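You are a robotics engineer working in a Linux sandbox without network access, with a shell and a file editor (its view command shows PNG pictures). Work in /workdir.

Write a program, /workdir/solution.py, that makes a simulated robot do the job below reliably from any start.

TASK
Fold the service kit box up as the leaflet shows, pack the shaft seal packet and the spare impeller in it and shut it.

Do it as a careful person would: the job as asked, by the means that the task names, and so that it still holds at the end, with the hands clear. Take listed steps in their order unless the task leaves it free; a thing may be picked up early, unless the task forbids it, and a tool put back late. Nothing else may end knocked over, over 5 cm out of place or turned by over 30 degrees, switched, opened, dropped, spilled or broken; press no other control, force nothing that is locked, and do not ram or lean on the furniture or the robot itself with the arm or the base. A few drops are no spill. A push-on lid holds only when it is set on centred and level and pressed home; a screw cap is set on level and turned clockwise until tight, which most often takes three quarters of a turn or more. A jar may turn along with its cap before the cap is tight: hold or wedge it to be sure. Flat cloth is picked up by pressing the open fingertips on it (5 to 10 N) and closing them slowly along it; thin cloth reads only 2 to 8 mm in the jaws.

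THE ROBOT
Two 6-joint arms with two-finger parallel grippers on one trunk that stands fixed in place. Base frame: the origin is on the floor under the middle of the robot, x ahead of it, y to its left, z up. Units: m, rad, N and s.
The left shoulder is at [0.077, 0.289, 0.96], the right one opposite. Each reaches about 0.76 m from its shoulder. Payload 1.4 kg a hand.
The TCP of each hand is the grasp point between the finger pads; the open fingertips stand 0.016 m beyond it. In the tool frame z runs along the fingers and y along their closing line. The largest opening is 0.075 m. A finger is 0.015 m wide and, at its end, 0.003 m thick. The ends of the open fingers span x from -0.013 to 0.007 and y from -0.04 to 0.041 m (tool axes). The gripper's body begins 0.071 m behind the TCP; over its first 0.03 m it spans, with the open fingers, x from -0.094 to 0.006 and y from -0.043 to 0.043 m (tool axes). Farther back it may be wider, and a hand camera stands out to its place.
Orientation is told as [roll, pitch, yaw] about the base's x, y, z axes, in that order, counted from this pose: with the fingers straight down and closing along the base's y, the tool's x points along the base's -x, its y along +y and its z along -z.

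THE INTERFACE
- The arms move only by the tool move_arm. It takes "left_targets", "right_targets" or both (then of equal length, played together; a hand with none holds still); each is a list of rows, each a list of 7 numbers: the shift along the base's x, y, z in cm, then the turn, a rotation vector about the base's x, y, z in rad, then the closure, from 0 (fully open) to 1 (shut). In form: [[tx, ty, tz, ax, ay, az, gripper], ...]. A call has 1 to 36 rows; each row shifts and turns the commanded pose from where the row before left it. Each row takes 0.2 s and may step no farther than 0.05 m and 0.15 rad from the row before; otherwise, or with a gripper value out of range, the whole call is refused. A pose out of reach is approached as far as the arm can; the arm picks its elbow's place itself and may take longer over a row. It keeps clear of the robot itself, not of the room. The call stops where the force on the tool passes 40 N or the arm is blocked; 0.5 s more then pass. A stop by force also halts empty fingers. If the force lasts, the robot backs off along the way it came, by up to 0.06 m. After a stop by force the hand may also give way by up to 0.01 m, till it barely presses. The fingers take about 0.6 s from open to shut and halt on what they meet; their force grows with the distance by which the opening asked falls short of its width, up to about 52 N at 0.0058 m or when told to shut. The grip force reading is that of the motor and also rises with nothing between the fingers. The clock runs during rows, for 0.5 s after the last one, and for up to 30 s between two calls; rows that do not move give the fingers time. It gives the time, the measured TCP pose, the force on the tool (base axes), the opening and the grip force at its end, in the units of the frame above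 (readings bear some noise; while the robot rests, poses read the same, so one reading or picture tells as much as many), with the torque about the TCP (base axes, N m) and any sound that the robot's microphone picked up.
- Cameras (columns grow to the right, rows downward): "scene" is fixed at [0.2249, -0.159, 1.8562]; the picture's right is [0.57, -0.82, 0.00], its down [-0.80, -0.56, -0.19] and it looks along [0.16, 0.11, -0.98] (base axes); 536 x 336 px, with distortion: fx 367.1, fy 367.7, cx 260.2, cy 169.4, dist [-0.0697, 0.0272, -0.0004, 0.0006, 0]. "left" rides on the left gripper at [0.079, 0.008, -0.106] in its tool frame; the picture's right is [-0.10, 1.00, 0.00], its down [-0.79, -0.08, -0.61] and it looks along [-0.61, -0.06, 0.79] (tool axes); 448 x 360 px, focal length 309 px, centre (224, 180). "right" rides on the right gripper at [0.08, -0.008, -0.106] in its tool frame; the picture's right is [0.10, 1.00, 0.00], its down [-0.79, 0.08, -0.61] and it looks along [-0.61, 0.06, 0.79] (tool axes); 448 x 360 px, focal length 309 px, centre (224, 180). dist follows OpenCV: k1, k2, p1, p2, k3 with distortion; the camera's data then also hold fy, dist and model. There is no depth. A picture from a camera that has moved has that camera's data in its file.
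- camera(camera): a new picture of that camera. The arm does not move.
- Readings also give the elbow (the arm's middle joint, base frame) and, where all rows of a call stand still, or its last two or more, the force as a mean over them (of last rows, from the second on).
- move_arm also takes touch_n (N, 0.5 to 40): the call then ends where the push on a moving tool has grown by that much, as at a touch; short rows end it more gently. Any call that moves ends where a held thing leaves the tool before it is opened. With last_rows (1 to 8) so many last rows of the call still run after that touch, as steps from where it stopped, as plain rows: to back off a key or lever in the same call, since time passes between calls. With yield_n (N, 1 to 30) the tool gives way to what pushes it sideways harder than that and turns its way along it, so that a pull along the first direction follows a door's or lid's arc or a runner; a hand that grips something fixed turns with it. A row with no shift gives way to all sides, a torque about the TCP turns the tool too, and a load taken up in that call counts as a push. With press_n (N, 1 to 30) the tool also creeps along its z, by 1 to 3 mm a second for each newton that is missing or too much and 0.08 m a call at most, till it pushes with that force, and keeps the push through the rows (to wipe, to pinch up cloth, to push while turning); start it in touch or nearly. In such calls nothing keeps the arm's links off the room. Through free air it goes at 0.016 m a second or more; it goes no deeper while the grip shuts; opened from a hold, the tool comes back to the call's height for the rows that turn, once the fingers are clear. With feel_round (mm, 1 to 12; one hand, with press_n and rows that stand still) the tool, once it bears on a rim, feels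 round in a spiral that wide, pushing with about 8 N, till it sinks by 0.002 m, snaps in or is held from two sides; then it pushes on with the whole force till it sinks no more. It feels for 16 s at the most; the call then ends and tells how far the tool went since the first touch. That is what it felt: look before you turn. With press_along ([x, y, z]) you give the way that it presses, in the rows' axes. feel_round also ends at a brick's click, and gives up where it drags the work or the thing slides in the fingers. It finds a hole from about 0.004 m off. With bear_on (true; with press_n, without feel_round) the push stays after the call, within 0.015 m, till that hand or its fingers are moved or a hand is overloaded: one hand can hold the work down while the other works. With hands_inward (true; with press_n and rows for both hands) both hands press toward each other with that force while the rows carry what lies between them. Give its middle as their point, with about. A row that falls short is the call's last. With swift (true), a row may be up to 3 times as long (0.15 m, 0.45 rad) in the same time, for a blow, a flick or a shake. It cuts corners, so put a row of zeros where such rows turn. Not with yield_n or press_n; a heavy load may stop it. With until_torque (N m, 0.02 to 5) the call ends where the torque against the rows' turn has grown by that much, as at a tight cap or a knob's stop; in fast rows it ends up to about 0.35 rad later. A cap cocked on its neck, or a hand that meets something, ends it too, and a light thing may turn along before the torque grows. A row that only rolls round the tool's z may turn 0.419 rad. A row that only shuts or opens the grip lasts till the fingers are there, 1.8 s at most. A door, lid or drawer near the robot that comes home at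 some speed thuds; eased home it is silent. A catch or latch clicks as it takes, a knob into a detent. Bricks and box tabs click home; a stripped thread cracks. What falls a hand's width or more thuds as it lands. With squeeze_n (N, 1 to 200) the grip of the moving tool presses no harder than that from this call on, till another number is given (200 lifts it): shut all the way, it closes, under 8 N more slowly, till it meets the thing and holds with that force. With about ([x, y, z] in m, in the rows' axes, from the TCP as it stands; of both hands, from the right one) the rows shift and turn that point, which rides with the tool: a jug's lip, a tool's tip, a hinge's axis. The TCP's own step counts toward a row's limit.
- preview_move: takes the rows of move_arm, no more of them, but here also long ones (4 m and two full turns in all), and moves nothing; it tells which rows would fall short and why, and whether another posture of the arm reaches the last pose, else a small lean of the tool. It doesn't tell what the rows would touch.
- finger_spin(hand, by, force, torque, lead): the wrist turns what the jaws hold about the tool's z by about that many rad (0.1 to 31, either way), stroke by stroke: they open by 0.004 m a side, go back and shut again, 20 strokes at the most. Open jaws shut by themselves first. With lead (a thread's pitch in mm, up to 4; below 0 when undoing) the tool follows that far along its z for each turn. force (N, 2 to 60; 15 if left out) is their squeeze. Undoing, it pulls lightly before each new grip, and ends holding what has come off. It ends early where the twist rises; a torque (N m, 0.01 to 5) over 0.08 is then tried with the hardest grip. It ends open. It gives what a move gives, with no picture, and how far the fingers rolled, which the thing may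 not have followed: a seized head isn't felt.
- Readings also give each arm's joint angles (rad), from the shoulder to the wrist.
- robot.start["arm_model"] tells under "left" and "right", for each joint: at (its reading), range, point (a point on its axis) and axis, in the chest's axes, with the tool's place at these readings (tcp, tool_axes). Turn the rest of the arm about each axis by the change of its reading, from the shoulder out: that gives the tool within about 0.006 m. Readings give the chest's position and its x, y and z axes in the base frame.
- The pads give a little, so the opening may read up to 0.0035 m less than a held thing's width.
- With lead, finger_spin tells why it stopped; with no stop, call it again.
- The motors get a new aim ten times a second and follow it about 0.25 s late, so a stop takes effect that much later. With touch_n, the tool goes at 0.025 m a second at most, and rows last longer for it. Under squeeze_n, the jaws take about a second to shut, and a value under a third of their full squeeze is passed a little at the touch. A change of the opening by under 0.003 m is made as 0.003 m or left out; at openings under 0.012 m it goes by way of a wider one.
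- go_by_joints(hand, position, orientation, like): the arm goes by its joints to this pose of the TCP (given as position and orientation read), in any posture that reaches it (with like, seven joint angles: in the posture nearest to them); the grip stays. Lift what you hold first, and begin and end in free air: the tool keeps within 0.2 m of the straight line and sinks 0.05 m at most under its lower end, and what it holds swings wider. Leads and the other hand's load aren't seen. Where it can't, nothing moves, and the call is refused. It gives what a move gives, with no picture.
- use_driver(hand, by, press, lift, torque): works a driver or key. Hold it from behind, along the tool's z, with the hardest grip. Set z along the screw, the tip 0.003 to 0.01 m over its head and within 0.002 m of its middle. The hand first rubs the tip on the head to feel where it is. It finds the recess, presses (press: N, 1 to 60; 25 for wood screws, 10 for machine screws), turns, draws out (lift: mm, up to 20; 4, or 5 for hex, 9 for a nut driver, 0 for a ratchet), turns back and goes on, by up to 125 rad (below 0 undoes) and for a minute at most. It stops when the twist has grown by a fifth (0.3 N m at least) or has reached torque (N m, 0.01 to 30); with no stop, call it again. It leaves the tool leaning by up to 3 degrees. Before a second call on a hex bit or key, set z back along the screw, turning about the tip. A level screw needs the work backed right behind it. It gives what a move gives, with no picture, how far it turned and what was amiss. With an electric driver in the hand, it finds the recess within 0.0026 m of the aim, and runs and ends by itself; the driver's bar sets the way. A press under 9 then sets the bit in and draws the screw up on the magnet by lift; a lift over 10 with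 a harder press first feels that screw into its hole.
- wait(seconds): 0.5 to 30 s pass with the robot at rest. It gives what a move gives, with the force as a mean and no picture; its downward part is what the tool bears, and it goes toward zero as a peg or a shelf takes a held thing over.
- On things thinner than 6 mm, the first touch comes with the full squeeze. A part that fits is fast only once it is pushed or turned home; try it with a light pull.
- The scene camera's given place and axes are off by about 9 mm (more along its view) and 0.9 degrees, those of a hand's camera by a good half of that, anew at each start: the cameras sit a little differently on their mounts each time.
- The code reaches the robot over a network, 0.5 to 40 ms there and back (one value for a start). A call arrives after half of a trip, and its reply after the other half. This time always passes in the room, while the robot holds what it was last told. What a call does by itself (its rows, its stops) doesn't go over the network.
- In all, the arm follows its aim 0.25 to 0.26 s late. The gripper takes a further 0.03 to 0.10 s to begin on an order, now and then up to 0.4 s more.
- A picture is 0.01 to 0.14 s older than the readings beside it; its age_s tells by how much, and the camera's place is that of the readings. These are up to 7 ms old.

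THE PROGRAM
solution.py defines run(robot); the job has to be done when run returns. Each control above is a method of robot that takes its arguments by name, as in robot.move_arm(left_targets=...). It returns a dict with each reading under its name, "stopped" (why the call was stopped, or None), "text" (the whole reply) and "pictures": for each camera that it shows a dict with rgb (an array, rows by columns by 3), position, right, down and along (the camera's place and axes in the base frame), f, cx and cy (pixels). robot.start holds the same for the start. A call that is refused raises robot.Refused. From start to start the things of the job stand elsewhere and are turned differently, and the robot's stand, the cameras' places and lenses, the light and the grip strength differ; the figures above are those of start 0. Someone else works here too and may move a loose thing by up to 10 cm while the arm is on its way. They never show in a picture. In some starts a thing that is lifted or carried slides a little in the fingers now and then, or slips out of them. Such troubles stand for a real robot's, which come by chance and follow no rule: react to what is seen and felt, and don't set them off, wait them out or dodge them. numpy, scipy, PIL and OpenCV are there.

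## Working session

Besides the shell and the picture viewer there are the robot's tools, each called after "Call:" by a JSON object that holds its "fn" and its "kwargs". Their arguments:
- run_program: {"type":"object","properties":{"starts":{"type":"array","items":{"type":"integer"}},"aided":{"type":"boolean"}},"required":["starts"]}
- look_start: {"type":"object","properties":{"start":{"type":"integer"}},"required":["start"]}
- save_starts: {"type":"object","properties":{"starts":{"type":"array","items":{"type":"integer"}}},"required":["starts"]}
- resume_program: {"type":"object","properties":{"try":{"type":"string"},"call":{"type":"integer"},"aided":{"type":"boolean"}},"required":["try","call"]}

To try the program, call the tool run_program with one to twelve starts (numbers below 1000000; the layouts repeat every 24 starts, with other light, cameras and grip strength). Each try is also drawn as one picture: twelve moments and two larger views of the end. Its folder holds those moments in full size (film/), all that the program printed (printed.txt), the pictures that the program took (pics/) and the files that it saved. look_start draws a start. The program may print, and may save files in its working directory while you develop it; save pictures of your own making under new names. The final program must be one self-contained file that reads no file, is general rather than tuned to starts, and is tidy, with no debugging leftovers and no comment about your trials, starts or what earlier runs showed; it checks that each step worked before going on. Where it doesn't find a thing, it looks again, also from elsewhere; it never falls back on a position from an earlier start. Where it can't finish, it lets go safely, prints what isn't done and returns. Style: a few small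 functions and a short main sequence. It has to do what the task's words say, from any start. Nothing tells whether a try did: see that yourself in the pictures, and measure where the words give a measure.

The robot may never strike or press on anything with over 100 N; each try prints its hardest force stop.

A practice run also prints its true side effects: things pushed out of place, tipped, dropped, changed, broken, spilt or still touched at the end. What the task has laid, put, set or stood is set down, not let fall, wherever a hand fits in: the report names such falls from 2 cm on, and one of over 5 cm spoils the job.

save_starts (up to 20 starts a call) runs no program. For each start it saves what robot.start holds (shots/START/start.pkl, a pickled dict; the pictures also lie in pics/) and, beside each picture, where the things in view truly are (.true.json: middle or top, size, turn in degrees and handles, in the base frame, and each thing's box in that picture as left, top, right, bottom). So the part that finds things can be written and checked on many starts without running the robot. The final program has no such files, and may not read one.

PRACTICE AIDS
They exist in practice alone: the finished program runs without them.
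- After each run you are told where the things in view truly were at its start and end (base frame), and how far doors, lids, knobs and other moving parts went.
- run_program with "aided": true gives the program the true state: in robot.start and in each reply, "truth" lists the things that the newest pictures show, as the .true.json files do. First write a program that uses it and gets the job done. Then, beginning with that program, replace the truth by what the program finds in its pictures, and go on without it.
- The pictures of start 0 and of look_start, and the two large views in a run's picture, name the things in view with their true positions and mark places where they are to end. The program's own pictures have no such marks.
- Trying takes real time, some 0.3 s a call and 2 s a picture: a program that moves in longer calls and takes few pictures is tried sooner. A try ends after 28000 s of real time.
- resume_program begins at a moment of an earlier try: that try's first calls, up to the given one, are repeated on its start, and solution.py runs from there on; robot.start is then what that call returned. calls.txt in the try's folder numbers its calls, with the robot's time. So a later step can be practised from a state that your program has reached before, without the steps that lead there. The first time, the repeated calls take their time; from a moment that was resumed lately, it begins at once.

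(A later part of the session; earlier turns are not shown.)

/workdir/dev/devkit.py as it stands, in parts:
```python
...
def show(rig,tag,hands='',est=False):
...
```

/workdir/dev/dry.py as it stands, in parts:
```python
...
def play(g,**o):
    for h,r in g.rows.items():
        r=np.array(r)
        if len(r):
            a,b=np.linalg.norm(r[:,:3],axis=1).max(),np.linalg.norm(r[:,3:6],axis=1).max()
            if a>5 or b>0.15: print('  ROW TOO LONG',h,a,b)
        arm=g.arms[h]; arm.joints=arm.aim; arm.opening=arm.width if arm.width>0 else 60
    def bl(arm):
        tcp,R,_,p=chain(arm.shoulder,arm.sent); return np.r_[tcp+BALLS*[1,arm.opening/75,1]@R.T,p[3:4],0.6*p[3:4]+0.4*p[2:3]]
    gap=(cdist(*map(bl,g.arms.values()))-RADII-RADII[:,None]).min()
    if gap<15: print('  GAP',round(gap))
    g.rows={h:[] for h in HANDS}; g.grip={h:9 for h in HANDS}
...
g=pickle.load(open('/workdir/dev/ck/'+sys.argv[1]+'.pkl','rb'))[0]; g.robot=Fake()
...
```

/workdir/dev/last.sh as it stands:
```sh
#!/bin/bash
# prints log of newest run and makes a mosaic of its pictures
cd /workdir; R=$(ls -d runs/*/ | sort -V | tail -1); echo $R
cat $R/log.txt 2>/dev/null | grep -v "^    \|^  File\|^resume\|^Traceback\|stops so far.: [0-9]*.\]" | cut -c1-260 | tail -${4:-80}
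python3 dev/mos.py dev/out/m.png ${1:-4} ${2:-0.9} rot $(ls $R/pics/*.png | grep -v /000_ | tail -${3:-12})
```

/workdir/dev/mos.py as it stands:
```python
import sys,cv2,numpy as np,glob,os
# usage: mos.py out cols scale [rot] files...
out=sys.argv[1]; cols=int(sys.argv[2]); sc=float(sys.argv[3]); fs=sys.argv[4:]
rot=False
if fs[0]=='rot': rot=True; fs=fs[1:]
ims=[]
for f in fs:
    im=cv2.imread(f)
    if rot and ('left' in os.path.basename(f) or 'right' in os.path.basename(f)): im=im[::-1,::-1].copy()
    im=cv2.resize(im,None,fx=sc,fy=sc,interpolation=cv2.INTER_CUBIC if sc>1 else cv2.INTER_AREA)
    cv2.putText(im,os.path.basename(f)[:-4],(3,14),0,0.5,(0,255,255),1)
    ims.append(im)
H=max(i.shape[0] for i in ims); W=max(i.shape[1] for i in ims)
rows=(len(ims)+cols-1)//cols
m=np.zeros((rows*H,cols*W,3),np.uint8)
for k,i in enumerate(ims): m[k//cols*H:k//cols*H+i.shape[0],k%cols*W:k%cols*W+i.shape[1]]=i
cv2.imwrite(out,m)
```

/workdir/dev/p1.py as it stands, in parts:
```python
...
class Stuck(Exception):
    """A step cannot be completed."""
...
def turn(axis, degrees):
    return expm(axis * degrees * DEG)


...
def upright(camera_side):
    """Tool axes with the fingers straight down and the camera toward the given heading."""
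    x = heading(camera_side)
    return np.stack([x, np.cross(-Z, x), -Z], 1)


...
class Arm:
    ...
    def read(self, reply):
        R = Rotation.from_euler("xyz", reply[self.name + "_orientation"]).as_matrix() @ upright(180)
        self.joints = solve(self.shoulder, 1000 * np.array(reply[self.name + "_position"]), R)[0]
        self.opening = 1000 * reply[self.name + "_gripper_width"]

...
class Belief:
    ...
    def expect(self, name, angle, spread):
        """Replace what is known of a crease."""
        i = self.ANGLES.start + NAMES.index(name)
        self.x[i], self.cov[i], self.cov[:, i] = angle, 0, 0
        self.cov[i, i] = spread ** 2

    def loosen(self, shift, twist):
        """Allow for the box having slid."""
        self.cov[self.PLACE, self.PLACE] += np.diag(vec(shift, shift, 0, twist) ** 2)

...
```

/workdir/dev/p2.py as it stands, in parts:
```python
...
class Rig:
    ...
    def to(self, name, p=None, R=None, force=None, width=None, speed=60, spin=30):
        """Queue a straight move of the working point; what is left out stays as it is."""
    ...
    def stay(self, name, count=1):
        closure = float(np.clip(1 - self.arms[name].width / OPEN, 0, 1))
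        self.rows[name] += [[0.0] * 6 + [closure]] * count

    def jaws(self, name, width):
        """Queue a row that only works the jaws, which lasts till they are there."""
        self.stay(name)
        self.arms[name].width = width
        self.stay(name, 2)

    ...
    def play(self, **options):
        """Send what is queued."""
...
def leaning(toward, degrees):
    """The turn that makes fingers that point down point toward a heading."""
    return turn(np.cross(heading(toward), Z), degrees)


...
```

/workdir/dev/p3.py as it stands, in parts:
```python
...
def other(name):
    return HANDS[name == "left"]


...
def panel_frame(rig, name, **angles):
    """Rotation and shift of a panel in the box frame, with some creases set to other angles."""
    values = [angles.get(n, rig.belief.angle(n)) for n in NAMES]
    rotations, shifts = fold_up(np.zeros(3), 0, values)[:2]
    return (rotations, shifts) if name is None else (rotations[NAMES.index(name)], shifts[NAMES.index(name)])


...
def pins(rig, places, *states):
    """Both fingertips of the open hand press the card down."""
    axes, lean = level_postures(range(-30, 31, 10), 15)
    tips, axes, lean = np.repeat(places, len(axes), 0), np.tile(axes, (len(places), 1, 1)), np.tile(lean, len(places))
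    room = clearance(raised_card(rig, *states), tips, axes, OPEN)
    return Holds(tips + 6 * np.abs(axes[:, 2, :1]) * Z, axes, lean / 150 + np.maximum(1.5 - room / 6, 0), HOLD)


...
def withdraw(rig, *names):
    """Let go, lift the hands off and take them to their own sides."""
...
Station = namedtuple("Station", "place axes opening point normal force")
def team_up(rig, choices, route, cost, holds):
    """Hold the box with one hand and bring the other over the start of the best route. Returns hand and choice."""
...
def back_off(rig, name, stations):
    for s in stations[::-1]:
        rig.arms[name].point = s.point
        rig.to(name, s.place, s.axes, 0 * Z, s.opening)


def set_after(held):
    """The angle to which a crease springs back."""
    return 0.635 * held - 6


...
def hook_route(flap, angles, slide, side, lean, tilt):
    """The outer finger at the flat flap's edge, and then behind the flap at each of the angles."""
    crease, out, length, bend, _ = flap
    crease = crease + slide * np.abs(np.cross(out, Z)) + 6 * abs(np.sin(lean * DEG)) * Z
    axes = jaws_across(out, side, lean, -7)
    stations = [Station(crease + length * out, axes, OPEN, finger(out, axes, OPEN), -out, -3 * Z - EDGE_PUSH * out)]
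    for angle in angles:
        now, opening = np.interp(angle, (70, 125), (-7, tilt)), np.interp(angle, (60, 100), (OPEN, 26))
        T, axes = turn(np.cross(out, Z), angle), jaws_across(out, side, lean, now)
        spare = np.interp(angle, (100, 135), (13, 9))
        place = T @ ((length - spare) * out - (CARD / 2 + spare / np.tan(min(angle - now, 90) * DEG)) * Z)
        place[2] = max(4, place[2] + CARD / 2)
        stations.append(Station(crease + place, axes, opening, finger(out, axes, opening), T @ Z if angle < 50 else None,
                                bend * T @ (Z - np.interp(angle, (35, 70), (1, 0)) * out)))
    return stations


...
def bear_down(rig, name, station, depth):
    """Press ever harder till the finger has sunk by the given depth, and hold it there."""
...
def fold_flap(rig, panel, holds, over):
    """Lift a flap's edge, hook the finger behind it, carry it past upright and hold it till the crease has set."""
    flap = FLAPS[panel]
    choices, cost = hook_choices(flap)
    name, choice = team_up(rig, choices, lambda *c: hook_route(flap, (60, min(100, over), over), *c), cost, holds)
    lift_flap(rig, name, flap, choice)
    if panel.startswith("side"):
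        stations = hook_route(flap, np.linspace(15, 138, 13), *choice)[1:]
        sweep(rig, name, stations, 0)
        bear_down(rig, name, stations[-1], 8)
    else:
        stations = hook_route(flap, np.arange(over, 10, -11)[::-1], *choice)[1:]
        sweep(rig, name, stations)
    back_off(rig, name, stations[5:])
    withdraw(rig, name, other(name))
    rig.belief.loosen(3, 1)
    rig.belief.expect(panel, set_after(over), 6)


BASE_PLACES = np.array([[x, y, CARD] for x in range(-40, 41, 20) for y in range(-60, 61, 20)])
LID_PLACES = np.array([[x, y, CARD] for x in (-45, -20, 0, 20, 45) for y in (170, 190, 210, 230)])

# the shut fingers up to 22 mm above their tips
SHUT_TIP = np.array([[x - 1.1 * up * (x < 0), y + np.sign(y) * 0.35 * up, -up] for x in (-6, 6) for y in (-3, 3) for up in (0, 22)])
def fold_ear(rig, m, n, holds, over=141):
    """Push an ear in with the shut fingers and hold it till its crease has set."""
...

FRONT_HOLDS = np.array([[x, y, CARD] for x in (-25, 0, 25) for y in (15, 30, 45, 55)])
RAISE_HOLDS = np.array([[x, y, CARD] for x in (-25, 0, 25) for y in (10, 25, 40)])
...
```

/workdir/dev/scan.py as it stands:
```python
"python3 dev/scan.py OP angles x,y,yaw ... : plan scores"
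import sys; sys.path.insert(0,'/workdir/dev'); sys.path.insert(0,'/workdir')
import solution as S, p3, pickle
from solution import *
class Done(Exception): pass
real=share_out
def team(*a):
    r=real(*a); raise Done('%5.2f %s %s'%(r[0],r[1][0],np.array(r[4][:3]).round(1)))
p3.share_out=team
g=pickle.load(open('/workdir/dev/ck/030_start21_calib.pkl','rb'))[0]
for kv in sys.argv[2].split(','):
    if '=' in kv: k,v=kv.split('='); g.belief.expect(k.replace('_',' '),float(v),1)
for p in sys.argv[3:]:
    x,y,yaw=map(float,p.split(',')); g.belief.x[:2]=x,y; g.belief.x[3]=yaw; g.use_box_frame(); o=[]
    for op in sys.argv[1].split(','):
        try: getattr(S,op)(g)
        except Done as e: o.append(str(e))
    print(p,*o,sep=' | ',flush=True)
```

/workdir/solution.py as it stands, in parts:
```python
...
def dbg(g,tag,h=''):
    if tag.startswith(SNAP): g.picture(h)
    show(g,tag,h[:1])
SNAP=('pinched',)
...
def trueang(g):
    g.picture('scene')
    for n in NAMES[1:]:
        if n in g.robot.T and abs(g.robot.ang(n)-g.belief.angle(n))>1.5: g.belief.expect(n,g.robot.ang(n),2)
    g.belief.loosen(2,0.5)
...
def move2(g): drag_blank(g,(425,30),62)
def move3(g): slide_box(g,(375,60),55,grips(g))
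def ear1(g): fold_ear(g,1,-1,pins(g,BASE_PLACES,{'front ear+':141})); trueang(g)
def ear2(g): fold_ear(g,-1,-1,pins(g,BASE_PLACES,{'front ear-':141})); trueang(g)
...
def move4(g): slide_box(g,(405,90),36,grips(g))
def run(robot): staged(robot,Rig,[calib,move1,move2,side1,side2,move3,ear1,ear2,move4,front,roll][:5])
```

```bash
cd /workdir; dev/last.sh 4 0.9 12 150 | cut -c1-150
```

```text
runs/074_start21/
right [ 1.   0.8 16.2] (0, 0, -12, -28) hold [40. 20.  4.] [-1.7  0.4 -9.8] [-9.5  2.5  1.7]
56 hold 0.84 l:39,20,2 P1,1,-17 w75.0 g0 box[426  47 741] 54 t0
look 0.94
59 at edge r:-137,-1,2 P6,1,-5 w75.0 g0
61 lifted r:-131,-1,24 P9,0,0 w75.0 g0 s-=24
62 released r:-152,1,5 P0,-1,1 w75.0 g0 s-=8
63 swept [-134.3    0.     5.2] [0. 0. 0.] r:-138,-1,4 P1,1,-2 w75.0 g0
64 swept [-132.6    0.     5.2] [0.1 0.  0.1] r:-136,-1,6 P6,1,-1 w75.0 g0 s-=9
65 swept [-128.6    0.    13.5] [0.2 0.  0.4] r:-134,-1,13 P6,1,-2 w75.0 g0 s-=17
66 swept [-122.9    0.    23.8] [0.9 0.  1. ] r:-132,-1,20 P6,1,-1 w75.0 g1 s-=25
67 swept [-115.9    0.    31.8] [1.8 0.1 1.1] r:-126,-1,30 P6,1,-1 w75.0 g0 s-=38
68 swept [-107.8    0.    37.6] [2.4 0.1 0.8] r:-115,-1,40 P7,2,-3 w67.5 g3 s-=54
69 swept [-98.3   0.   41.6] [0.9 0.2 0.1] r:-81,-0,47 P5,0,-1 w54.9 g2 s-=96
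70 swept [-90.3   0.   43.1] [-0.3  0.3 -0.5] r:-77,-2,48 P3,-0,1 w42.1 g1 s-=103
71 swept [-83.1   0.   43.1] [-1.3  0.5 -1. ] r:-73,-2,48 P3,0,-1 w30.2 g1 s-=108
72 swept [-75.7   0.   42.7] [-1.4  0.4 -1. ] r:-74,1,42 P2,-0,-1 w26.3 g1
73 swept [-68.2   0.   41.1] [-0.9  0.2 -0.5] r:-74,2,37 P3,-0,-1 w26.3 g1 s-=112
74 swept [-60.9   0.   38.2] [-0.2  0.1  0. ] r:-68,2,34 P4,0,-2 w26.3 g1 s-=122
75 swept [-54.4   0.   33.6] [ 0.4 -0.2  0.6] r:-61,3,29 P4,-0,-2 w26.4 g1 fe-=-2 s-=135 be-=-2
76 swept [-54.4   0.   33.6] [ 0.9 -0.4  1.2] r:-61,3,29 P4,-0,-2 w26.4 g1
77 swept [-54.4   0.   33.6] [ 1.5 -0.6  1.8] r:-60,2,29 P5,-1,-1 w26.5 g2
77 held r:-60,2,29 P5,-1,-1 w26.5 g2
79 bear 9.5 1.9 r:-60,2,25 P4,-0,-8 w26.1 g0 fe-=-11 s-=140 be-=-11
80 bear 11.0 3.0 r:-59,2,24 P5,0,-10 w26.1 g0 fe-=-14 s-=141 be-=-14
81 bear 12.2 4.3 r:-59,2,23 P5,0,-11 w26.1 g0 fe-=-17 s-=143 be-=-17
82 bear 13.2 5.1 r:-58,2,22 P6,0,-12 w26.1 g0 fe-=-21 s-=144 be-=-21
83 bear 13.9 6.3 r:-58,2,21 P6,0,-13 w26.0 g0 fe-=-25 s-=146 be-=-25
84 bear 14.4 7.1 r:-58,2,20 P6,0,-13 w26.1 g0 fe-=-28 s-=147 be-=-28
85 held r:-57,2,21 P5,0,-11 w26.3 g0
89 == side1 box[427  48 741] 54 t0 fe-=-13 s-=87 be-=-13 | est[431.4  39.3 743.8  53.7] s-=87 fe-=-13 be-=-13
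left [1.  0.8 0.8] (40, 180, 6, -28) hold [-40.  60.   6.] [ 5.  -0.  -8.7] [-8.7  0.  -5. ]
92 hold 0.93 r:-44,62,1 P0,0,-18 w74.9 g0
look 0.92
95 at edge l:137,38,1 P-6,-0,-1 w75.0 g0
97 lifted l:129,38,26 P-10,-1,5 w75.0 g0 s+=28
98 released l:152,40,6 P-0,0,1 w75.0 g0 s+=10
99 swept [134.3  40.    4.6] [0. 0. 0.] l:138,41,2 P-1,-0,2 w75.0 g0
100 swept [132.6  40.    4.6] [ 0.   0.  -0.1] l:134,40,7 P-5,-0,3 w75.0 g0 s+=16
101 swept [128.6  40.   12.9] [-0.1  0.   0.1] l:133,41,12 P-6,-1,3 w75.0 g0 s+=22
102 swept [122.9  40.   23.2] [-0.6  0.   0.6] l:129,41,20 P-6,-1,4 w75.0 g0 s+=31
103 swept [115.9  40.   31.2] [-0.9 -0.1  0.3] l:119,41,33 P-5,-0,2 w75.0 g0 s+=49
104 swept [107.8  40.   37. ] [-0.8 -0.1 -0.2] l:107,41,41 P-5,-0,2 w67.7 g2 s+=65
105 swept [98.3 40.  40.9] [-0.2 -0.3 -0.6] l:92,41,44 P-3,0,0 w56.7 g2 s+=81
106 swept [90.3 40.  42.5] [ 0.1 -0.4 -0.9] l:87,41,45 P-3,-0,-0 w42.6 g2 s+=89
107 swept [83.1 40.  42.5] [ 0.3 -0.4 -1.1] l:81,41,44 P-3,-0,-1 w31.5 g1 s+=97
108 swept [75.7 40.  42. ] [ 0.4 -0.5 -1.3] l:75,40,43 P-3,-0,-1 w27.6 g1 s+=106
109 swept [68.2 40.  40.5] [ 0.4 -0.4 -1.2] l:68,40,40 P-3,-1,-1 w27.6 g0 s+=117
110 swept [60.9 40.  37.6] [ 0.3 -0.4 -1.1] l:62,40,37 P-2,-1,-1 w27.6 g0 s+=125
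111 swept [54.4 40.  33. ] [ 0.1 -0.3 -1. ] l:57,39,32 P-3,0,-3 w27.6 g1 be+=-1 s+=135 fe+=-1
112 swept [54.4 40.  33. ] [-0.1 -0.2 -0.9] l:56,39,32 P-3,0,-3 w27.6 g0
113 swept [54.4 40.  33. ] [-0.3 -0.2 -0.8] l:56,40,32 P-3,0,-3 w27.6 g1
113 held l:56,40,32 P-3,0,-3 w27.6 g1
115 bear 9.5 2.0 l:55,38,29 P-3,1,-8 w27.3 g0 be+=-8 s+=139 fe+=-8
116 bear 11.0 4.9 l:53,39,27 P-4,1,-10 w27.3 g0 be+=-16 s+=142 fe+=-16
117 bear 11.8 5.5 l:52,39,27 P-5,1,-12 w27.3 g0 be+=-18 fe+=-18
118 bear 12.4 6.5 l:52,38,26 P-5,1,-12 w27.3 g0 be+=-22 s+=144 fe+=-22
119 bear 12.7 7.6 l:51,38,25 P-5,1,-12 w27.3 g0 be+=-25 s+=146 fe+=-25
120 held l:51,38,25 P-4,1,-9 w27.4 g0 be+=-27 fe+=-27
124 == side2 box[427  48 741] 54 t0 fe-=-13 s-=87 be-=-13 be+=-12 s+=86 fe+=-12 | est[429.6  38.6 744.2  53.5] s-=87 s+=86 fe-=-13 fe+=-12 be-=-13 be+
```

```bash
cd /workdir; rm dev/ck/074_*; python3 - <<'E'
s=open('dev/p3.py').read()
s=s.replace('''        spare = np.interp(angle, (100, 135), (13, 9))
        place = T @ ((length - spare) * out - (CARD / 2 + spare / np.tan(min(angle - now, 90) * DEG)) * Z)''',
'''        overlap = np.interp(angle, (55, 85, 100, 135), (8, 13, 13, 9))
        place = T @ (length * out - CARD / 2 * Z - overlap * turn(np.cross(out, Z), max(90 - angle + now, 0)) @ out)''')
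s=s.replace("bear_down(rig, name, stations[-1], 8)","bear_down(rig, name, stations[-1], 13)")
s=s.replace('''        stations = hook_route(flap, np.arange(over, 10, -11)[::-1], *choice)[1:]''','''        flap = flap._replace(length=min(flap.length, 97))
        stations = hook_route(flap, np.arange(over, 10, -11)[::-1], *choice)[1:]''')
open('dev/p3.py','w').write(s)
s=open('solution.py').read()
s=s.replace("[:5])",")")
s=s.replace('''def ear1(g): fold_ear(g,1,-1,pins''','''def ear1(g): trueang(g); fold_ear(g,1,-1,pins''')
s=s.replace("    show(g,tag,h[:1])","    if not tag.startswith(QUIET): show(g,tag,h[:1])\nQUIET=('bear',)")
open('solution.py','w').write(s)
E
python3 dev/dry.py 061_start21_move2 side1 side2 move3 ear1 ear2 move4 front roll
```

```text
right [ 1.   0.8 14.2] (0, 0, -12, -28) hold [40. 20.  4.] [-1.7  0.4 -9.8] [-9.5  2.5  1.7]
look 1
  GAP 10
== side1 2.4
left [0.9 0.4 0.5] (40, 180, 6, -28) hold [-40.  60.   6.] [ 5.  -0.  -8.7] [-8.7  0.  -5. ]
look 1
== side2 1.2
slide left 0.9805567121085659 [86.5 15.  26. ]
look 1
== move3 0.1
left [-0.4  0.4 27.2] (388,) hold [-40. -60.   6.] [ 5.  -0.  -8.7] [-8.7  0.  -5. ]
look 1
== ear1 0.9
right [-0.1  0.7 35.1] (159,) hold [40.  20.   5.1] [-3.4  0.  -9.4] [ 9.4  0.  -3.4]
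look 1
== ear2 1.8
slide left 0.9773818578580422 [-86.5  -5.   26. ]
look 1
== move4 0.1
right [ 1.2  0.8 27.9] (0, 0, 12, -28) hold [ 0. 55.  6.] [-0.  -5.  -8.7] [ 0.   8.7 -5. ]
look 1
== front 0.6
right [ 1.1  0.8 16.7] (-15, 0, 18, 20) hold [ 0. 55.  6.] [-0.  -5.  -8.7] [ 0.   8.7 -5. ]
look 1
== roll 0.8
```

Call:
{"fn": "resume_program", "kwargs": {"try": "061_start21", "call": 53, "aided": true}}

```text
start 21: the program ran to its end; ended at 434 s after 166 calls; force stops 1, the hardest at 40 N; side effects: kit box is still touched; picture: runs/075_start21/film.png
truly, at the start (base frame, m): service kit box middle [0.501, 0.055, 0.741], turned 19.0 degrees; shaft seal packet middle [0.767, -0.179, 0.749], turned -83.0 degrees; service kit box inside top [0.5, 0.056, 0.743], turned 19.0 degrees; spare impeller middle [0.632, -0.221, 0.748], turned -42.0 degrees; service kit box lid flap middle [0.407, 0.334, 0.741], turned to 0.0 degrees (shut 90.0, open 0.0); service kit box left front ear middle [0.426, -0.079, 0.741], turned to -0.0 degrees (shut 90.0, open 0.0); service kit box lid middle [0.436, 0.245, 0.741], turned to 0.0 degrees (shut 90.0, open 0.0); service kit box left side middle [0.393, 0.018, 0.741], turned to -0.0 degrees (shut 90.0, open 0.0); service kit box left lid wing middle [0.339, 0.216, 0.741], turned to 0.0 degrees (shut 90.0, open 0.0); service kit box right lid wing middle [0.532, 0.281, 0.741], turned to 0.0 degrees (shut 90.0, open 0.0); service kit box inner wall middle [0.552, -0.1, 0.741], turned to -0.0 degrees (shut 90.0, open 0.0); service kit box wall top middle [0.543, -0.072, 0.741], turned to -0.0 degrees (shut 90.0, open 0.0); service kit box front wall middle [0.534, -0.043, 0.741], turned to -0.0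 degrees (shut 90.0, open 0.0); service kit box left back ear middle [0.361, 0.116, 0.741], turned to 0.0 degrees (shut 90.0, open 0.0); service kit box back wall middle [0.468, 0.152, 0.741], turned to -0.0 degrees (shut 90.0, open 0.0); service kit box right back ear middle [0.575, 0.188, 0.741], turned to 0.0 degrees (shut 90.0, open 0.0)
truly, at the end (base frame, m): service kit box middle [0.4, 0.099, 0.741], turned 37.0 degrees; shaft seal packet middle [0.767, -0.179, 0.749], turned -83.0 degrees; service kit box inside top [0.399, 0.1, 0.743], turned 37.0 degrees; spare impeller middle [0.632, -0.221, 0.748], turned -42.0 degrees; service kit box back wall middle [0.338, 0.182, 0.742], turned to 0.1 degrees (shut 90.0, open 0.0); service kit box left front ear middle [0.404, -0.006, 0.767], turned to 62.0 degrees (shut 90.0, open 0.0); service kit box left back ear middle [0.26, 0.117, 0.768], turned to -32.5 degrees (shut 90.0, open 0.0); service kit box front wall middle [0.461, 0.016, 0.742], turned to 0.1 degrees (shut 90.0, open 0.0); service kit box left side middle [0.331, 0.048, 0.768], turned to 91.6 degrees (shut 90.0, open 0.0); service kit box right side middle [0.469, 0.151, 0.768], turned to 90.6 degrees (shut 90.0, open 0.0); service kit box inner wall middle [0.493, -0.027, 0.758], turned to 36.6 degrees (shut 90.0, open 0.0); service kit box right back ear middle [0.425, 0.239, 0.768], turned to -35.7 degrees (shut 90.0, open 0.0); service kit box wall top middle [0.479, -0.008, 0.742], turned to 0.8 degrees (shut 90.0, open 0.0); service kit box right front ear middle [0.529, 0.067, 0.768], turned to 3.4 degrees (shut 90.0, open 0.0); service kit box lid middle [0.28, 0.261, 0.742], turned to -0.1 degrees (shut 90.0, open 0.0); service kit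 box left lid wing middle [0.196, 0.202, 0.742], turned to 0.2 degrees (shut 90.0, open 0.0)
truly, parts that move: service kit box lid flap turns from 90 (shut) to 0 (open) degrees: 0 at the start, 0 to 0.3 on the way, 0.2 at the end; service kit box left front ear turns from 90 (shut) to 0 (open) degrees: -0 at the start, -54.9 to 107.4 on the way, 62 at the end; service kit box lid turns from 90 (shut) to 0 (open) degrees: 0 at the start, -0.3 to 0.1 on the way, -0.1 at the end; service kit box left side turns from 90 (shut) to 0 (open) degrees: -0 at the start, -0 to 155.6 on the way, 91.6 at the end; service kit box left lid wing turns from 90 (shut) to 0 (open) degrees: 0 at the start, 0 to 0.4 on the way, 0.2 at the end; service kit box right lid wing turns from 90 (shut) to 0 (open) degrees: 0 at the start, 0 to 0.6 on the way, 0.5 at the end; service kit box inner wall turns from 90 (shut) to 0 (open) degrees: -0 at the start, -0 to 68.4 on the way, 36.6 at the end; service kit box wall top turns from 90 (shut) to 0 (open) degrees: -0 at the start, -0 to 13.2 on the way, 0.8 at the end
```

```bash
cd /workdir; dev/last.sh 4 0.9 8 250 | sed 's/swept \[[^]]*\] \[[^]]*\]/sw/; s/ w[0-9.]* g[0-2] / /; s/ w[0-9.]* g[0-2]$//' | cut -c1-130
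```

```text
runs/075_start21/
right [ 1.   0.8 14.2] (0, 0, -12, -28) hold [40. 20.  4.] [-1.7  0.4 -9.8] [-9.5  2.5  1.7]
56 hold 0.84 l:40,21,2 P0,1,-17 box[426  47 741] 54 t0
look 0.97
59 at edge r:-137,-0,1 P6,0,-5
61 lifted r:-131,-1,25 P9,0,-0 s-=25
62 released r:-152,1,5 P0,-1,1 s-=8
63 sw r:-139,-0,6 P0,1,-1
64 sw r:-134,-1,18 P5,1,-0 s-=20
65 sw r:-132,-1,22 P5,1,-0 s-=24
66 sw r:-127,-1,31 P5,1,-1 s-=37
67 sw r:-121,-1,39 P5,1,-0 s-=47
68 sw r:-111,-0,45 P5,1,-1 w67.3 g3 s-=60
69 sw r:-92,-1,49 P4,0,-1 s-=83
70 sw r:-79,-2,49 P3,-0,-1 s-=100
71 sw r:-77,-1,44 P2,-0,-0 s-=104
72 sw r:-77,0,40 P3,-0,-1 s-=105
73 sw r:-76,1,35 P3,-0,-1 s-=110
74 sw r:-70,1,32 P4,0,-2 s-=121
75 sw r:-63,2,27 P4,0,-2 fe-=-2 s-=136 be-=-2
76 sw r:-62,2,27 P5,0,-1
77 sw r:-62,2,28 P6,-0,-1
77 held r:-62,2,28 P6,-0,-1
88 held r:-57,1,14 P7,0,-16 fe-=-55 s-=155 be-=-60
92 == side1 box[427  48 741] 54 t0 fe-=-29 s-=92 be-=-32 | est[431.5  39.1 743.8  53.7] s-=91 fe-=-29 be-=-32
left [1.  0.4 0.6] (40, 180, 6, -28) hold [-40.  60.   6.] [ 5.  -0.  -8.7] [-8.7  0.  -5. ]
95 hold 0.95 r:-44,62,1 P0,0,-17
look 0.89
98 at edge l:137,38,1 P-6,-0,-1
100 lifted l:128,37,29 P-10,-1,3 s+=32
101 released l:152,39,7 P0,0,1 s+=13
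102 sw l:138,42,3 P-0,-0,2
103 sw l:131,42,17 P-5,-1,3 s+=29
104 sw l:128,43,21 P-5,-1,3 s+=34
105 sw l:124,43,27 P-5,-1,4 s+=43
106 sw l:115,43,36 P-4,-1,3 s+=56
107 sw l:107,43,41 P-4,-1,3 s+=66
108 sw l:94,43,44 P-3,-1,2 s+=80
109 sw l:91,42,44 P-3,-1,0 s+=85
110 sw l:85,42,45 P-4,-1,-1 s+=92
111 sw l:76,41,44 P-3,-1,-0 s+=104
112 sw l:68,41,40 P-3,-1,-1 s+=117
113 sw l:61,41,36 P-2,-1,-2 s+=128
114 sw l:57,39,32 P-3,-1,-4 be+=-2 s+=135 fe+=-2
115 sw l:57,40,32 P-3,-1,-3
116 sw l:57,39,32 P-3,-1,-3
116 held l:57,39,32 P-3,-1,-3
125 held l:47,39,18 P-5,1,-12 be+=-68 s+=158 fe+=-68
129 == side2 box[427  47 741] 54 t0 fe-=-29 s-=92 be-=-32 be+=-35 s+=93 fe+=-35 | est[429.9  37.7 744.3  53.4] s-=91 s+=93 fe-=-29
slide left 0.9802493993843837 [86.5 15.  26. ]
132 hold 0.99 l:86,16,22 P0,0,1 w2.3 g24 s+=90
133 slid l:71,74,27 P-0,0,1 w2.3 g24 box[373  69 744] 56 t1 s+=89
look 0.78
138 == move3 box[373  69 742] 56 t0 fe-=-29 s-=92 be-=-32 be+=-35 s+=89 fe+=-35 | est[378.   59.  744.3  55.1] s-=91 s+=94 fe-=-29
left [-0.4  0.4 29.7] (388,) hold [-40. -60.   6.] [ 5.  -0.  -8.7] [-8.7  0.  -5. ]
142 hold 0.98 r:-45,-58,1 P0,0,-17
look 0.87
145 sw l:128,-92,28 P0,0,-0 w0.0 g10
146 sw l:113,-111,31 P-0,-0,0 w0.0 g10 fe+=-30
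147 sw l:106,-114,29 P-0,-1,-1 w0.0 g10 fe+=-19
148 sw l:97,-116,28 P-1,-1,-1 w0.0 g10 fe+=-5
149 sw l:87,-115,22 P-0,1,1 w0.0 g10 fe+=10
150 sw l:78,-113,22 P-0,0,0 w0.0 g10 s+=93 fe+=22
151 sw l:76,-112,23 P-2,1,-1 w0.0 g10 s+=94 fe+=26
152 sw l:76,-112,24 P-3,2,-0 w0.0 g10
153 sw l:75,-109,26 P-5,4,-1 w0.0 g10
154 sw l:74,-106,29 P-6,5,-2 w0.0 g10 tp=1 s+=96
155 sw l:73,-99,29 P-5,6,1 w0.0 g10 box[365  69 742] 58 t0
156 sw l:73,-85,29 P-5,7,3 w0.0 g10 box[353  66 742] 62 t0 s+=94
157 sw l:72,-72,32 P-3,6,3 w0.0 g10 box[346  63 742] 65 t0
158 sw l:71,-72,32 P-4,6,3 w0.0 g10
159 sw l:71,-72,32 P-5,5,3 w0.0 g10
160 held l:71,-72,32 P-5,5,3 w0.0 g10 fe+=27
164 == ear1 box[347  63 742] 65 t0 fe-=-29 s-=92 be-=-32 be+=-35 s+=93 fe+=4 | est[377.4  58.9 744.5  55.2] s-=91 s+=93 fe-=-29 fe
right [-0.5  0.7 32.4] (451,) hold [-20.  60.   6.] [-3.5 -3.5 -8.7] [ 6.1  6.1 -5. ]
167 hold 0.73 l:-18,66,4 P0,-1,-20
look 0.61
170 sw r:-129,-94,26 P0,0,-0 w0.0 g14
171 sw r:-115,-111,30 P-0,-0,1 w0.0 g14
172 sw r:-111,-114,28 P-1,0,1 w0.0 g14 fe-=-23
173 sw r:-102,-116,26 P0,0,-1 w0.0 g15 fe-=-13
174 sw r:-89,-113,24 P-0,0,1 w0.0 g14 fe-=2 s-=93
175 sw r:-76,-109,23 P-0,0,0 w0.0 g14 fe-=21
176 sw r:-70,-105,21 P0,1,-0 w0.0 g14 fe-=32
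177 sw r:-67,-102,19 P1,2,-1 w0.0 g15 fe-=38
178 sw r:-66,-101,19 P5,4,-8 w0.0 g14
179 sw r:-66,-100,20 P7,6,-9 w0.0 g14 s-=95 fr=-2
180 sw r:-55,-77,21 P2,5,-2 w0.0 g14 fe-=88 s-=92 fr=0
181 sw r:-55,-67,21 P2,6,-4 w0.0 g14 fe-=107
182 sw r:-55,-68,21 P1,7,-4 w0.0 g14
183 sw r:-55,-67,21 P1,7,-3 w0.0 g14
184 sw r:-55,-67,21 P1,7,-3 w0.0 g14
185 held r:-55,-67,21 P1,7,-2 w0.0 g14
189 == ear2 box[346  64 741] 65 t0 fe-=62 s-=91 be-=-32 be+=-35 s+=93 fe+=4 | est[353.1  53.4 744.5  64.9] s-=91 s+=94 fe-=62 fe+=
slide left 0.9600887339650633 [-86.5 -25.   26. ]
192 hold 0.88 l:-89,-24,22 P0,-0,0 w2.3 g25 s-=89
193 slid l:-34,-13,26 P0,-0,-1 w2.3 g25 box[399 100 744] 37 t1 s-=88
look 0.82
198 == move4 box[399 100 742] 37 t0 fe-=62 s-=88 be-=-32 be+=-35 s+=92 fe+=4 | est[404.5  89.1 744.5  36.8] s-=91 s+=94 fe-=62 fe+
right [ 1.2  0.8 27.9] (0, 0, 12, -28) hold [ 0. 55.  6.] [-0.  -5.  -8.7] [ 0.   8.7 -5. ]
201 hold 0.97 l:-5,59,2 P0,1,-17
look 0.89
204 at edge r:1,-181,0 P-0,5,-4
206 lifted r:-4,-111,60 P-1,0,2 in=28 s+=85
207 at edge r:1,-182,0 P-0,6,-4
209 lifted r:-3,-133,49 P-1,3,5 box[399 100 751] 37 t7 s-=92 in=62 tp=12 fr=1 bk=7 s+=91
210 at edge r:1,-168,1 P-1,4,-3 box[399 100 741] 37 t0 in=32 tp=2 bk=0 s+=88
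212 lifted r:-4,-131,46 P-2,5,6 box[399 100 753] 37 t9 in=57 tp=12 bk=9 s+=94
213 released r:1,-196,4 P-0,-0,-0 box[399 100 741] 37 t0 in=32 tp=2 bk=0 s+=89
214 sw r:-2,-173,12 P-1,1,3
215 sw r:-0,-155,31 P-1,2,3 in=53 tp=9 s+=88
216 sw r:-0,-145,44 P-1,2,4 box[399 100 745] 37 t2 in=60 tp=11 bk=2 s+=85
217 sw r:-1,-137,57 P-1,2,5 box[399 100 748] 37 t5 in=64 tp=12 bk=5 s+=89
218 sw r:-1,-132,67 P-1,3,5 box[399 100 751] 37 t7 in=68 bk=7 s+=91
   ! 219 ['stopped in row 3 (left hand): the force on the tool passed its limit at 40 N (the readings are from after the stop); th
p1.Stuck: a move was cut short: stopped in row 3 (left hand): the force on the tool passed its limit at 40 N (the readings are fro

219 failed l:-2,55,4 P0,1,-18 r:1,-115,85 P0,-0,-1 w63.7 g0 box[400  99 741] 37 t0 fe-=62 s-=92 in=37 tp=1 fr=0 be-=-32 bk=0 be+=-
```

```bash
cd /workdir; rm dev/ck/075_*{ear1,ear2,move4}*; python3 - <<'E'
s=open('dev/p3.py').read()
a=s.index('# the shut fingers up to 22'); b=s.index('FRONT_HOLDS =')
s=s[:a]+'''
def nip(rig, name, squeeze=20):
    """Shut the jaws and tell whether they hold a single sheet of card."""
    rig.jaws(name, 0)
    rig.play(squeeze_n=squeeze)
    rig.debug("nipped", name)
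    return 1 < rig.arms[name].opening < 4.5


def fold_ear(rig, m, n, holds, over=141):
    """Take an ear by its upper edge, swing it in past square and hold it till its crease has set."""
    wall, panel = "side" + "+-"[m < 0], ("front" if n < 0 else "back") + " ear" + "+-"[m < 0]

    def route(side, lean, count=5):
        stations = []
        for angle in np.linspace(rig.belief.angle(panel), over, count):
            R, t = panel_frame(rig, panel, **{panel: angle, wall: min(rig.belief.angle(wall), 87)})
            toward = np.angle(complex(*(n * R[:2, 1])), deg=True)
            stations.append(Station(R @ vec(m * 126, n * (EAR + 37), CARD / 2) + t,
                                    leaning(toward, lean) @ upright(toward + side), 0, TIP, None, 0 * Z))
        return stations

    choices = list(product((0, 180), range(-24, 25, 6)))
    name, choice = team_up(rig, choices, route, [(lean / 40) ** 2 for _, lean in choices], holds)
    first, *stations = route(*choice, 18)
    rig.to(name, first.place + 25 * Z, first.axes, width=45)
    rig.to(name, first.place)
    rig.play()
    if not nip(rig, name):
        raise Stuck("the " + panel + " was missed")
    for s in stations:
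        rig.to(name, s.place, s.axes, 0.7 * Z)
    rig.stay(name, 15)
    rig.play()
    rig.debug("held", name)
    back_off(rig, name, stations[11:])
    rig.play()
    rig.debug("back", name)
    withdraw(rig, name, other(name))
    rig.belief.loosen(3, 1)
    rig.belief.expect(panel, set_after(over), 8)


'''+s[b:]
s=s.replace("bear_down(rig, name, stations[-1], 13)","bear_down(rig, name, stations[-1], 10.5)")
open('dev/p3.py','w').write(s)
s=open('solution.py').read()
s=s.replace('''def ear1(g): trueang(g); fold_ear(g,1,-1,pins(g,BASE_PLACES,{'front ear+':141})); trueang(g)
def ear2(g): fold_ear(g,-1,-1,pins(g,BASE_PLACES,{'front ear-':141})); trueang(g)''','''def ear(g,m,n): fold_ear(g,m,n,pins(g,np.r_[BASE_PLACES[::2],LID_PLACES[::2]],{('front' if n<0 else 'back')+' ear'+'+-'[m<0]:141})); trueang(g)
def ear1(g): ear(g,1,-1)
def ear2(g): ear(g,-1,-1)
def ear3(g): ear(g,1,1)
def ear4(g): ear(g,-1,1)''')
open('solution.py','w').write(s)
E
A=side+=89,side-=89,front_ear+=-22,front_ear-=-22,back_ear+=-22,back_ear-=-22
P=""; for yaw in 0 30 60 90; do for xy in 330,150 330,0 400,150 400,0 400,-150; do P="$P $xy,$yaw"; done; done
(python3 dev/scan.py ear1,ear2 $A $P > dev/out/a.txt &  python3 dev/scan.py ear3,ear4 $A $P > dev/out/b.txt; wait); paste dev/out/a.txt <(cut -d'|' -f2- dev/out/b.txt)
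```

```text
330,150,0 |  0.66 r [-0.3  1.  88.5] | -4.90 r [ -5.9   1.  111.7]	  1.30 l [ 0.7  0.6 38.5] | -2.60 l [-1.2  0.9  2. ]
330,0,0 |  1.85 r [ 0.9  1.  92.6] | -0.67 l [ 0.2 -0.3 23.1]	  1.37 l [ 0.8  0.6 38.5] | -0.04 r [-0.4  1.  21.8]
400,150,0 | -4.35 r [-5.3  1.  84.2] | -4.28 l [  0.5   0.  -27.4]	  1.31 l [ 0.7  0.6 38.5] | -2.16 l [-0.7  0.7  4.9]
400,0,0 |  1.85 r [ 0.9  1.  79.7] |  1.02 l [ 0.8  0.2 46.4]	  1.03 l [ 0.8  0.2 32. ] |  1.61 r [ 0.6  1.  34. ]
400,-150,0 |  1.82 r [ 0.8  1.  81.1] |  1.79 r [ 0.8  1.  74.3]	 -1.98 r [-2.5  0.9 25.7] |  1.64 r [ 0.6  1.  32.7]
330,150,30 | -5.94 r [-6.9  1.  82.7] | -0.31 r [-1.3  1.  40.7]	  1.39 l [ 0.8  0.6 38.5] | -0.96 r [-1.9  0.9 30.1]
330,0,30 |  1.80 r [ 0.8  1.  30. ] |  1.81 r [ 0.8  1.  40.7]	  1.37 l [ 0.7  0.6 38.5] | -0.92 r [-1.8  0.9 30.1]
400,150,30 | -5.59 l [-5.4  0.3 24. ] |  0.00 r [-1.   1.  55.8]	  1.38 l [ 0.8  0.6 35.3] |  0.09 r [-0.9  1.  47.5]
400,0,30 | -1.11 r [-2.1  1.  50.6] |  1.82 r [ 0.8  1.  50.5]	  1.39 l [ 0.7  0.7 38.5] |  1.62 r [ 0.7  1.  31.1]
400,-150,30 |  0.20 r [-0.8  1.  65.5] |  1.87 r [ 0.9  1.  54.6]	 -0.00 r [ 0.4  0.9 15.1] |  1.55 r [ 0.6  0.9 32.7]
330,150,60 | -4.69 l [-4.7  0.  34. ] |  0.48 r [ 0.6 -0.1 36.9]	  1.24 l [ 0.6  0.6 31.4] | -1.08 l [-0.6 -0.5 36.8]
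330,0,60 | -1.61 r [-1.6 -0.1 45.4] |  1.16 r [ 0.7  0.5 36.9]	 -2.56 r [  0.7   1.  -21.7] | -0.49 l [-0.2  0.2 24.1]
400,150,60 | -3.51 l [-4.3  0.8 44.3] |  1.60 r [ 0.6  1.  89.5]	  1.23 l [ 0.6  0.6 31.4] |  1.45 r [ 0.7  0.7 41.6]
400,0,60 | -2.10 l [-3.1  1.  34.1] |  1.84 r [ 0.9  1.  55.9]	 -1.93 l [-2.5  0.6 31.4] |  0.85 r [ 0.2  0.7 31.1]
400,-150,60 | -2.69 r [-3.7  1.  40.2] |  1.84 r [ 0.8  1.  55.9]	 -0.46 r [ 0.7 -0.3 19.7] | -2.22 r [-2.5  0.3 31.1]
330,150,90 | -1.04 l [-1.2  0.6 25. ] |  1.16 r [ 0.6  0.5 36.9]	 -3.73 l [-4.3  0.6 31.4] | -2.46 r [-2.6  0.5 25. ]
330,0,90 |  1.14 l [ 0.6  0.5 36.9] |  1.14 r [ 0.6  0.5 36.9]	 -2.64 r [ 0.1  0.  -3. ] | -2.79 l [  0.1   0.8 -14.4]
400,150,90 | -0.09 l [-0.7  0.6 30.7] | -2.55 r [-3.3  0.8 65.1]	 -3.42 l [-4.   0.6 31.4] | -3.41 l [  0.8   0.6 -27.4]
400,0,90 |  1.62 l [ 0.7  0.9 35.6] |  1.62 r [ 0.7  0.9 35.6]	 -3.09 r [ 0.8 -1.6  2. ] | -3.09 l [ 0.8 -1.6  2. ]
400,-150,90 | -2.55 l [-3.3  0.8 65.1] | -0.09 r [-0.7  0.6 30.7]	 -3.41 r [  0.8   0.6 -27.4] | -3.42 r [-4.   0.6 31.4]
```

```bash
cd /workdir; A=side+=89,side-=89,front_ear+=-22,front_ear-=-22,back_ear+=-22,back_ear-=-22
P=""; for yaw in -10 5 20; do for xy in 370,20 370,-50 410,20 410,-50 450,-50 450,-120; do P="$P $xy,$yaw"; done; done
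(python3 dev/scan.py ear1,ear2,ear3 $A $P > dev/out/a.txt &  (python3 dev/scan.py ear4 $A $P > dev/out/b.txt;  python3 dev/scan.py front,roll side+=89,side-=89,front_ear+=85,front_ear-=85 $P > dev/out/c.txt); wait); paste dev/out/a.txt <(cut -d'|' -f2- dev/out/b.txt) <(cut -d'|' -f2- dev/out/c.txt) | sed 's/\[[^]]*\]//g'
```

```text
370,20,-10 |  1.84 r  | -3.51 l  |  0.90 l 	 -0.23 r 	  1.87 r  |  1.32 r 
370,-50,-10 |  1.85 r  |  1.08 l  |  0.00 l 	  0.76 r 	  1.95 r  |  1.34 r 
410,20,-10 |  1.84 r  | -4.04 l  | -0.30 l 	 -0.09 r 	  1.84 r  |  1.48 r 
410,-50,-10 |  1.86 r  |  1.07 l  | -4.01 l 	  0.98 r 	  1.94 r  |  1.48 r 
450,-50,-10 |  1.86 r  | -0.55 l  | -6.54 r 	  1.42 r 	  1.88 r  |  1.49 r 
450,-120,-10 |  1.84 r  | -0.22 r  | -5.07 r 	  1.44 r 	  1.94 r  |  1.78 r 
370,20,5 |  1.85 r  |  0.41 l  |  1.38 l 	  1.60 r 	  1.90 r  |  1.33 r 
370,-50,5 |  1.84 r  |  0.58 l  |  0.96 l 	  1.60 r 	  1.96 r  |  1.33 r 
410,20,5 |  0.74 r  |  0.73 l  |  0.96 l 	  1.62 r 	  1.85 r  |  1.48 r 
410,-50,5 |  1.84 r  |  0.73 l  | -0.79 l 	  1.63 r 	  1.90 r  |  1.48 r 
450,-50,5 |  0.22 r  |  0.74 r  | -4.02 l 	  1.63 r 	  1.94 r  |  1.48 r 
450,-120,5 |  1.82 r  |  1.79 r  | -4.06 r 	  1.65 r 	  1.97 r  |  1.63 r 
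370,20,20 |  1.61 r  |  1.26 r  |  1.38 l 	  0.99 r 	  1.98 r  |  1.51 r 
370,-50,20 |  1.82 r  |  1.81 r  |  1.38 l 	  0.98 r 	  2.03 r  |  1.52 r 
410,20,20 | -1.69 r  |  1.39 r  |  1.39 l 	  1.64 r 	  1.78 r  |  0.63 r 
410,-50,20 |  1.62 r  |  1.81 r  |  0.87 l 	  1.64 r 	  1.98 r  |  1.40 r 
450,-50,20 | -1.95 r  |  1.82 r  | -1.44 l 	  1.64 r 	  1.94 r  |  1.07 r 
450,-120,20 |  0.23 r  |  1.84 r  | -3.07 r 	  1.61 r 	  1.97 r  |  0.85 r 
```

```bash
cd /workdir; rm dev/ck/075_*move3*; sed -i 's/slide_box(g,(375,60),55,grips(g))/slide_box(g,(390,-45),18,grips(g)); trueang(g)/; s/ear2,move4,front,roll\]/ear2,front,roll]/' solution.py; sed -i 's/^SNAP=.*/SNAP=("pinched","nipped")/' solution.py; python3 dev/dry.py 075_start21_side2 move3 ear1 ear2 front roll; cat > dev/log.sh <<'E'
#!/bin/bash
/workdir/dev/last.sh ${2:-4} ${3:-0.9} ${4:-8} ${1:-250} | sed 's/swept \[[^]]*\] \[[^]]*\]/sw/; s/ w[0-9.]* g[0-2] / /; s/ w[0-9.]* g[0-2]$//; s/| est.*//' | cut -c1-150
E
chmod +x dev/log.sh
```

```text
slide left 0.9742652706636348 [-86.5  15.   26. ]
look 1
== move3 0.1
right [ 0.2  1.  39.9] (0, 6) hold [ 45. 170.   3.] [  0.   0. -10.] [-7.1  7.1  0. ]
look 1Traceback (most recent call last):
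  File "/workdir/dev/dry.py", line 25, in <module>
    t=time.time(); getattr(S,n)(g); print('==',n,round(time.time()-t,1))
                   ~~~~~~~~~~~~^^^
  File "/workdir/solution.py", line 27, in ear1
    def ear1(g): ear(g,1,-1)
                 ~~~^^^^^^^^
  File "/workdir/solution.py", line 26, in ear
    def ear(g,m,n): fold_ear(g,m,n,pins(g,np.r_[BASE_PLACES[::2],LID_PLACES[::2]],{('front' if n<0 else 'back')+' ear'+'+-'[m<0]:141})); trueang(g)
                    ~~~~~~~~^^^^^^^^^^^^^^^^^^^^^^^^^^^^^^^^^^^^^^^^^^^^^^^^^^^^^^^^^^^^^^^^^^^^^^^^^^^^^^^^^^^^^^^^^^^^^^^^^^^^^^^^^^^
  File "/workdir/dev/p3.py", line 491, in fold_ear
    raise Stuck("the " + panel + " was missed")
p1.Stuck: the front ear+ was missed
```

```bash
cd /workdir; sed -i 's/arm.opening=arm.width if arm.width>0 else 60/arm.opening=arm.width if arm.width>0 else 2.3/' dev/dry.py; python3 dev/dry.py 075_start21_side2 move3 ear1 ear2 front roll
```

```text
slide left 0.9742652706636348 [-86.5  15.   26. ]
look 1
== move3 0.0
right [ 0.2  1.  39.9] (0, 6) hold [ 45. 170.   3.] [  0.   0. -10.] [-7.1  7.1  0. ]
look 1Traceback (most recent call last):
  File "/workdir/dev/dry.py", line 25, in <module>
    t=time.time(); getattr(S,n)(g); print('==',n,round(time.time()-t,1))
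                   ~~~~~~~~~~~~^^^
  File "/workdir/solution.py", line 27, in ear1
    def ear1(g): ear(g,1,-1)
                 ~~~^^^^^^^^
  File "/workdir/solution.py", line 26, in ear
    def ear(g,m,n): fold_ear(g,m,n,pins(g,np.r_[BASE_PLACES[::2],LID_PLACES[::2]],{('front' if n<0 else 'back')+' ear'+'+-'[m<0]:141})); trueang(g)
                    ~~~~~~~~^^^^^^^^^^^^^^^^^^^^^^^^^^^^^^^^^^^^^^^^^^^^^^^^^^^^^^^^^^^^^^^^^^^^^^^^^^^^^^^^^^^^^^^^^^^^^^^^^^^^^^^^^^^
  File "/workdir/dev/p3.py", line 500, in fold_ear
    withdraw(rig, name, other(name))
    ~~~~~~~~^^^^^^^^^^^^^^^^^^^^^^^^
  File "/workdir/dev/p3.py", line 151, in withdraw
    rig.to(name, p + max(0, 100 - p[2]) * Z, speed=100)
    ~~~~~~^^^^^^^^^^^^^^^^^^^^^^^^^^^^^^^^^^^^^^^^^^^^^
  File "/workdir/dev/p2.py", line 42, in to
    self.rows[name].append(arm.row(
                           ~~~~~~~^
        self.origin + self.axes @ (p0 + u * shift), self.axes @ expm(u * rotation) @ R0,
        ^^^^^^^^^^^^^^^^^^^^^^^^^^^^^^^^^^^^^^^^^^^^^^^^^^^^^^^^^^^^^^^^^^^^^^^^^^^^^^^^
        self.axes @ (force0 + u * more), width0 if width is None else width0 + u * (width - width0)))
        ^^^^^^^^^^^^^^^^^^^^^^^^^^^^^^^^^^^^^^^^^^^^^^^^^^^^^^^^^^^^^^^^^^^^^^^^^^^^^^^^^^^^^^^^^^^^
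  File "/workdir/dev/p1.py", line 290, in row
    raise Stuck(f"a pose is out of the {self.name} arm's reach")
p1.Stuck: a pose is out of the right arm's reach
```

Call:
{"fn": "resume_program", "kwargs": {"try": "075_start21", "call": 129, "aided": true}}

```text
start 21: the program ran to its end; ended at 287 s after 22 calls; force stops 0; side effects: kit box lid is still touched; picture: runs/076_start21/film.png
truly, at the start (base frame, m): service kit box middle [0.501, 0.055, 0.741], turned 19.0 degrees; shaft seal packet middle [0.767, -0.179, 0.749], turned -83.0 degrees; service kit box inside top [0.5, 0.056, 0.743], turned 19.0 degrees; spare impeller middle [0.632, -0.221, 0.748], turned -42.0 degrees; service kit box lid flap middle [0.407, 0.334, 0.741], turned to 0.0 degrees (shut 90.0, open 0.0); service kit box left front ear middle [0.426, -0.079, 0.741], turned to -0.0 degrees (shut 90.0, open 0.0); service kit box lid middle [0.436, 0.245, 0.741], turned to 0.0 degrees (shut 90.0, open 0.0); service kit box left side middle [0.393, 0.018, 0.741], turned to -0.0 degrees (shut 90.0, open 0.0); service kit box left lid wing middle [0.339, 0.216, 0.741], turned to 0.0 degrees (shut 90.0, open 0.0); service kit box right lid wing middle [0.532, 0.281, 0.741], turned to 0.0 degrees (shut 90.0, open 0.0); service kit box inner wall middle [0.552, -0.1, 0.741], turned to -0.0 degrees (shut 90.0, open 0.0); service kit box wall top middle [0.543, -0.072, 0.741], turned to -0.0 degrees (shut 90.0, open 0.0); service kit box front wall middle [0.534, -0.043, 0.741], turned to -0.0 degrees (shut 90.0, open 0.0); service kit box left back ear middle [0.361, 0.116, 0.741], turned to 0.0 degrees (shut 90.0, open 0.0); service kit box back wall middle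 [0.468, 0.152, 0.741], turned to -0.0 degrees (shut 90.0, open 0.0); service kit box right back ear middle [0.575, 0.188, 0.741], turned to 0.0 degrees (shut 90.0, open 0.0)
truly, at the end (base frame, m): service kit box middle [0.391, -0.034, 0.742], turned 20.0 degrees; shaft seal packet middle [0.767, -0.179, 0.749], turned -83.0 degrees; service kit box inside top [0.39, -0.032, 0.743], turned 20.0 degrees; spare impeller middle [0.632, -0.221, 0.748], turned -42.0 degrees; service kit box right front ear middle [0.471, -0.088, 0.768], turned to 79.9 degrees (shut 90.0, open 0.0); service kit box lid middle [0.323, 0.156, 0.741], turned to 0.7 degrees (shut 90.0, open 0.0); service kit box right lid wing middle [0.418, 0.193, 0.742], turned to 0.5 degrees (shut 90.0, open 0.0); service kit box front wall middle [0.425, -0.131, 0.742], turned to 0.2 degrees (shut 90.0, open 0.0); service kit box right side middle [0.472, -0.005, 0.768], turned to 89.2 degrees (shut 90.0, open 0.0); service kit box lid flap middle [0.292, 0.244, 0.742], turned to 0.3 degrees (shut 90.0, open 0.0); service kit box wall top middle [0.435, -0.159, 0.742], turned to 0.2 degrees (shut 90.0, open 0.0); service kit box back wall middle [0.356, 0.064, 0.742], turned to -0.9 degrees (shut 90.0, open 0.0); service kit box inner wall middle [0.445, -0.187, 0.742], turned to -0.0 degrees (shut 90.0, open 0.0); service kit box right back ear middle [0.456, 0.093, 0.768], turned to -35.3 degrees (shut 90.0, open 0.0); service kit box left lid wing middle [0.226, 0.125, 0.742], turned to 0.3 degrees (shut 90.0, open 0.0); service kit box left front ear middle [0.328, -0.161, 0.768], turned to -29.1 degrees (shut 90.0, open 0.0)
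truly, parts that move: service kit box lid flap turns from 90 (shut) to 0 (open) degrees: 0 at the start, 0 to 0.3 on the way, 0.3 at the end; service kit box left front ear turns from 90 (shut) to 0 (open) degrees: -0 at the start, -54.9 to -0 on the way, -29.1 at the end; service kit box lid turns from 90 (shut) to 0 (open) degrees: 0 at the start, -0.1 to 1.9 on the way, 0.7 at the end; service kit box left side turns from 90 (shut) to 0 (open) degrees: -0 at the start, -0 to 155.6 on the way, 89 at the end; service kit box left lid wing turns from 90 (shut) to 0 (open) degrees: 0 at the start, 0 to 0.4 on the way, 0.3 at the end; service kit box right lid wing turns from 90 (shut) to 0 (open) degrees: 0 at the start, 0 to 0.6 on the way, 0.5 at the end; service kit box inner wall turns from 90 (shut) to 0 (open) degrees: -0 at the start, -0 to -0 on the way, -0 at the end; service kit box wall top turns from 90 (shut) to 0 (open) degrees: -0 at the start, -0 to 0.2 on the way, 0.2 at the end
```

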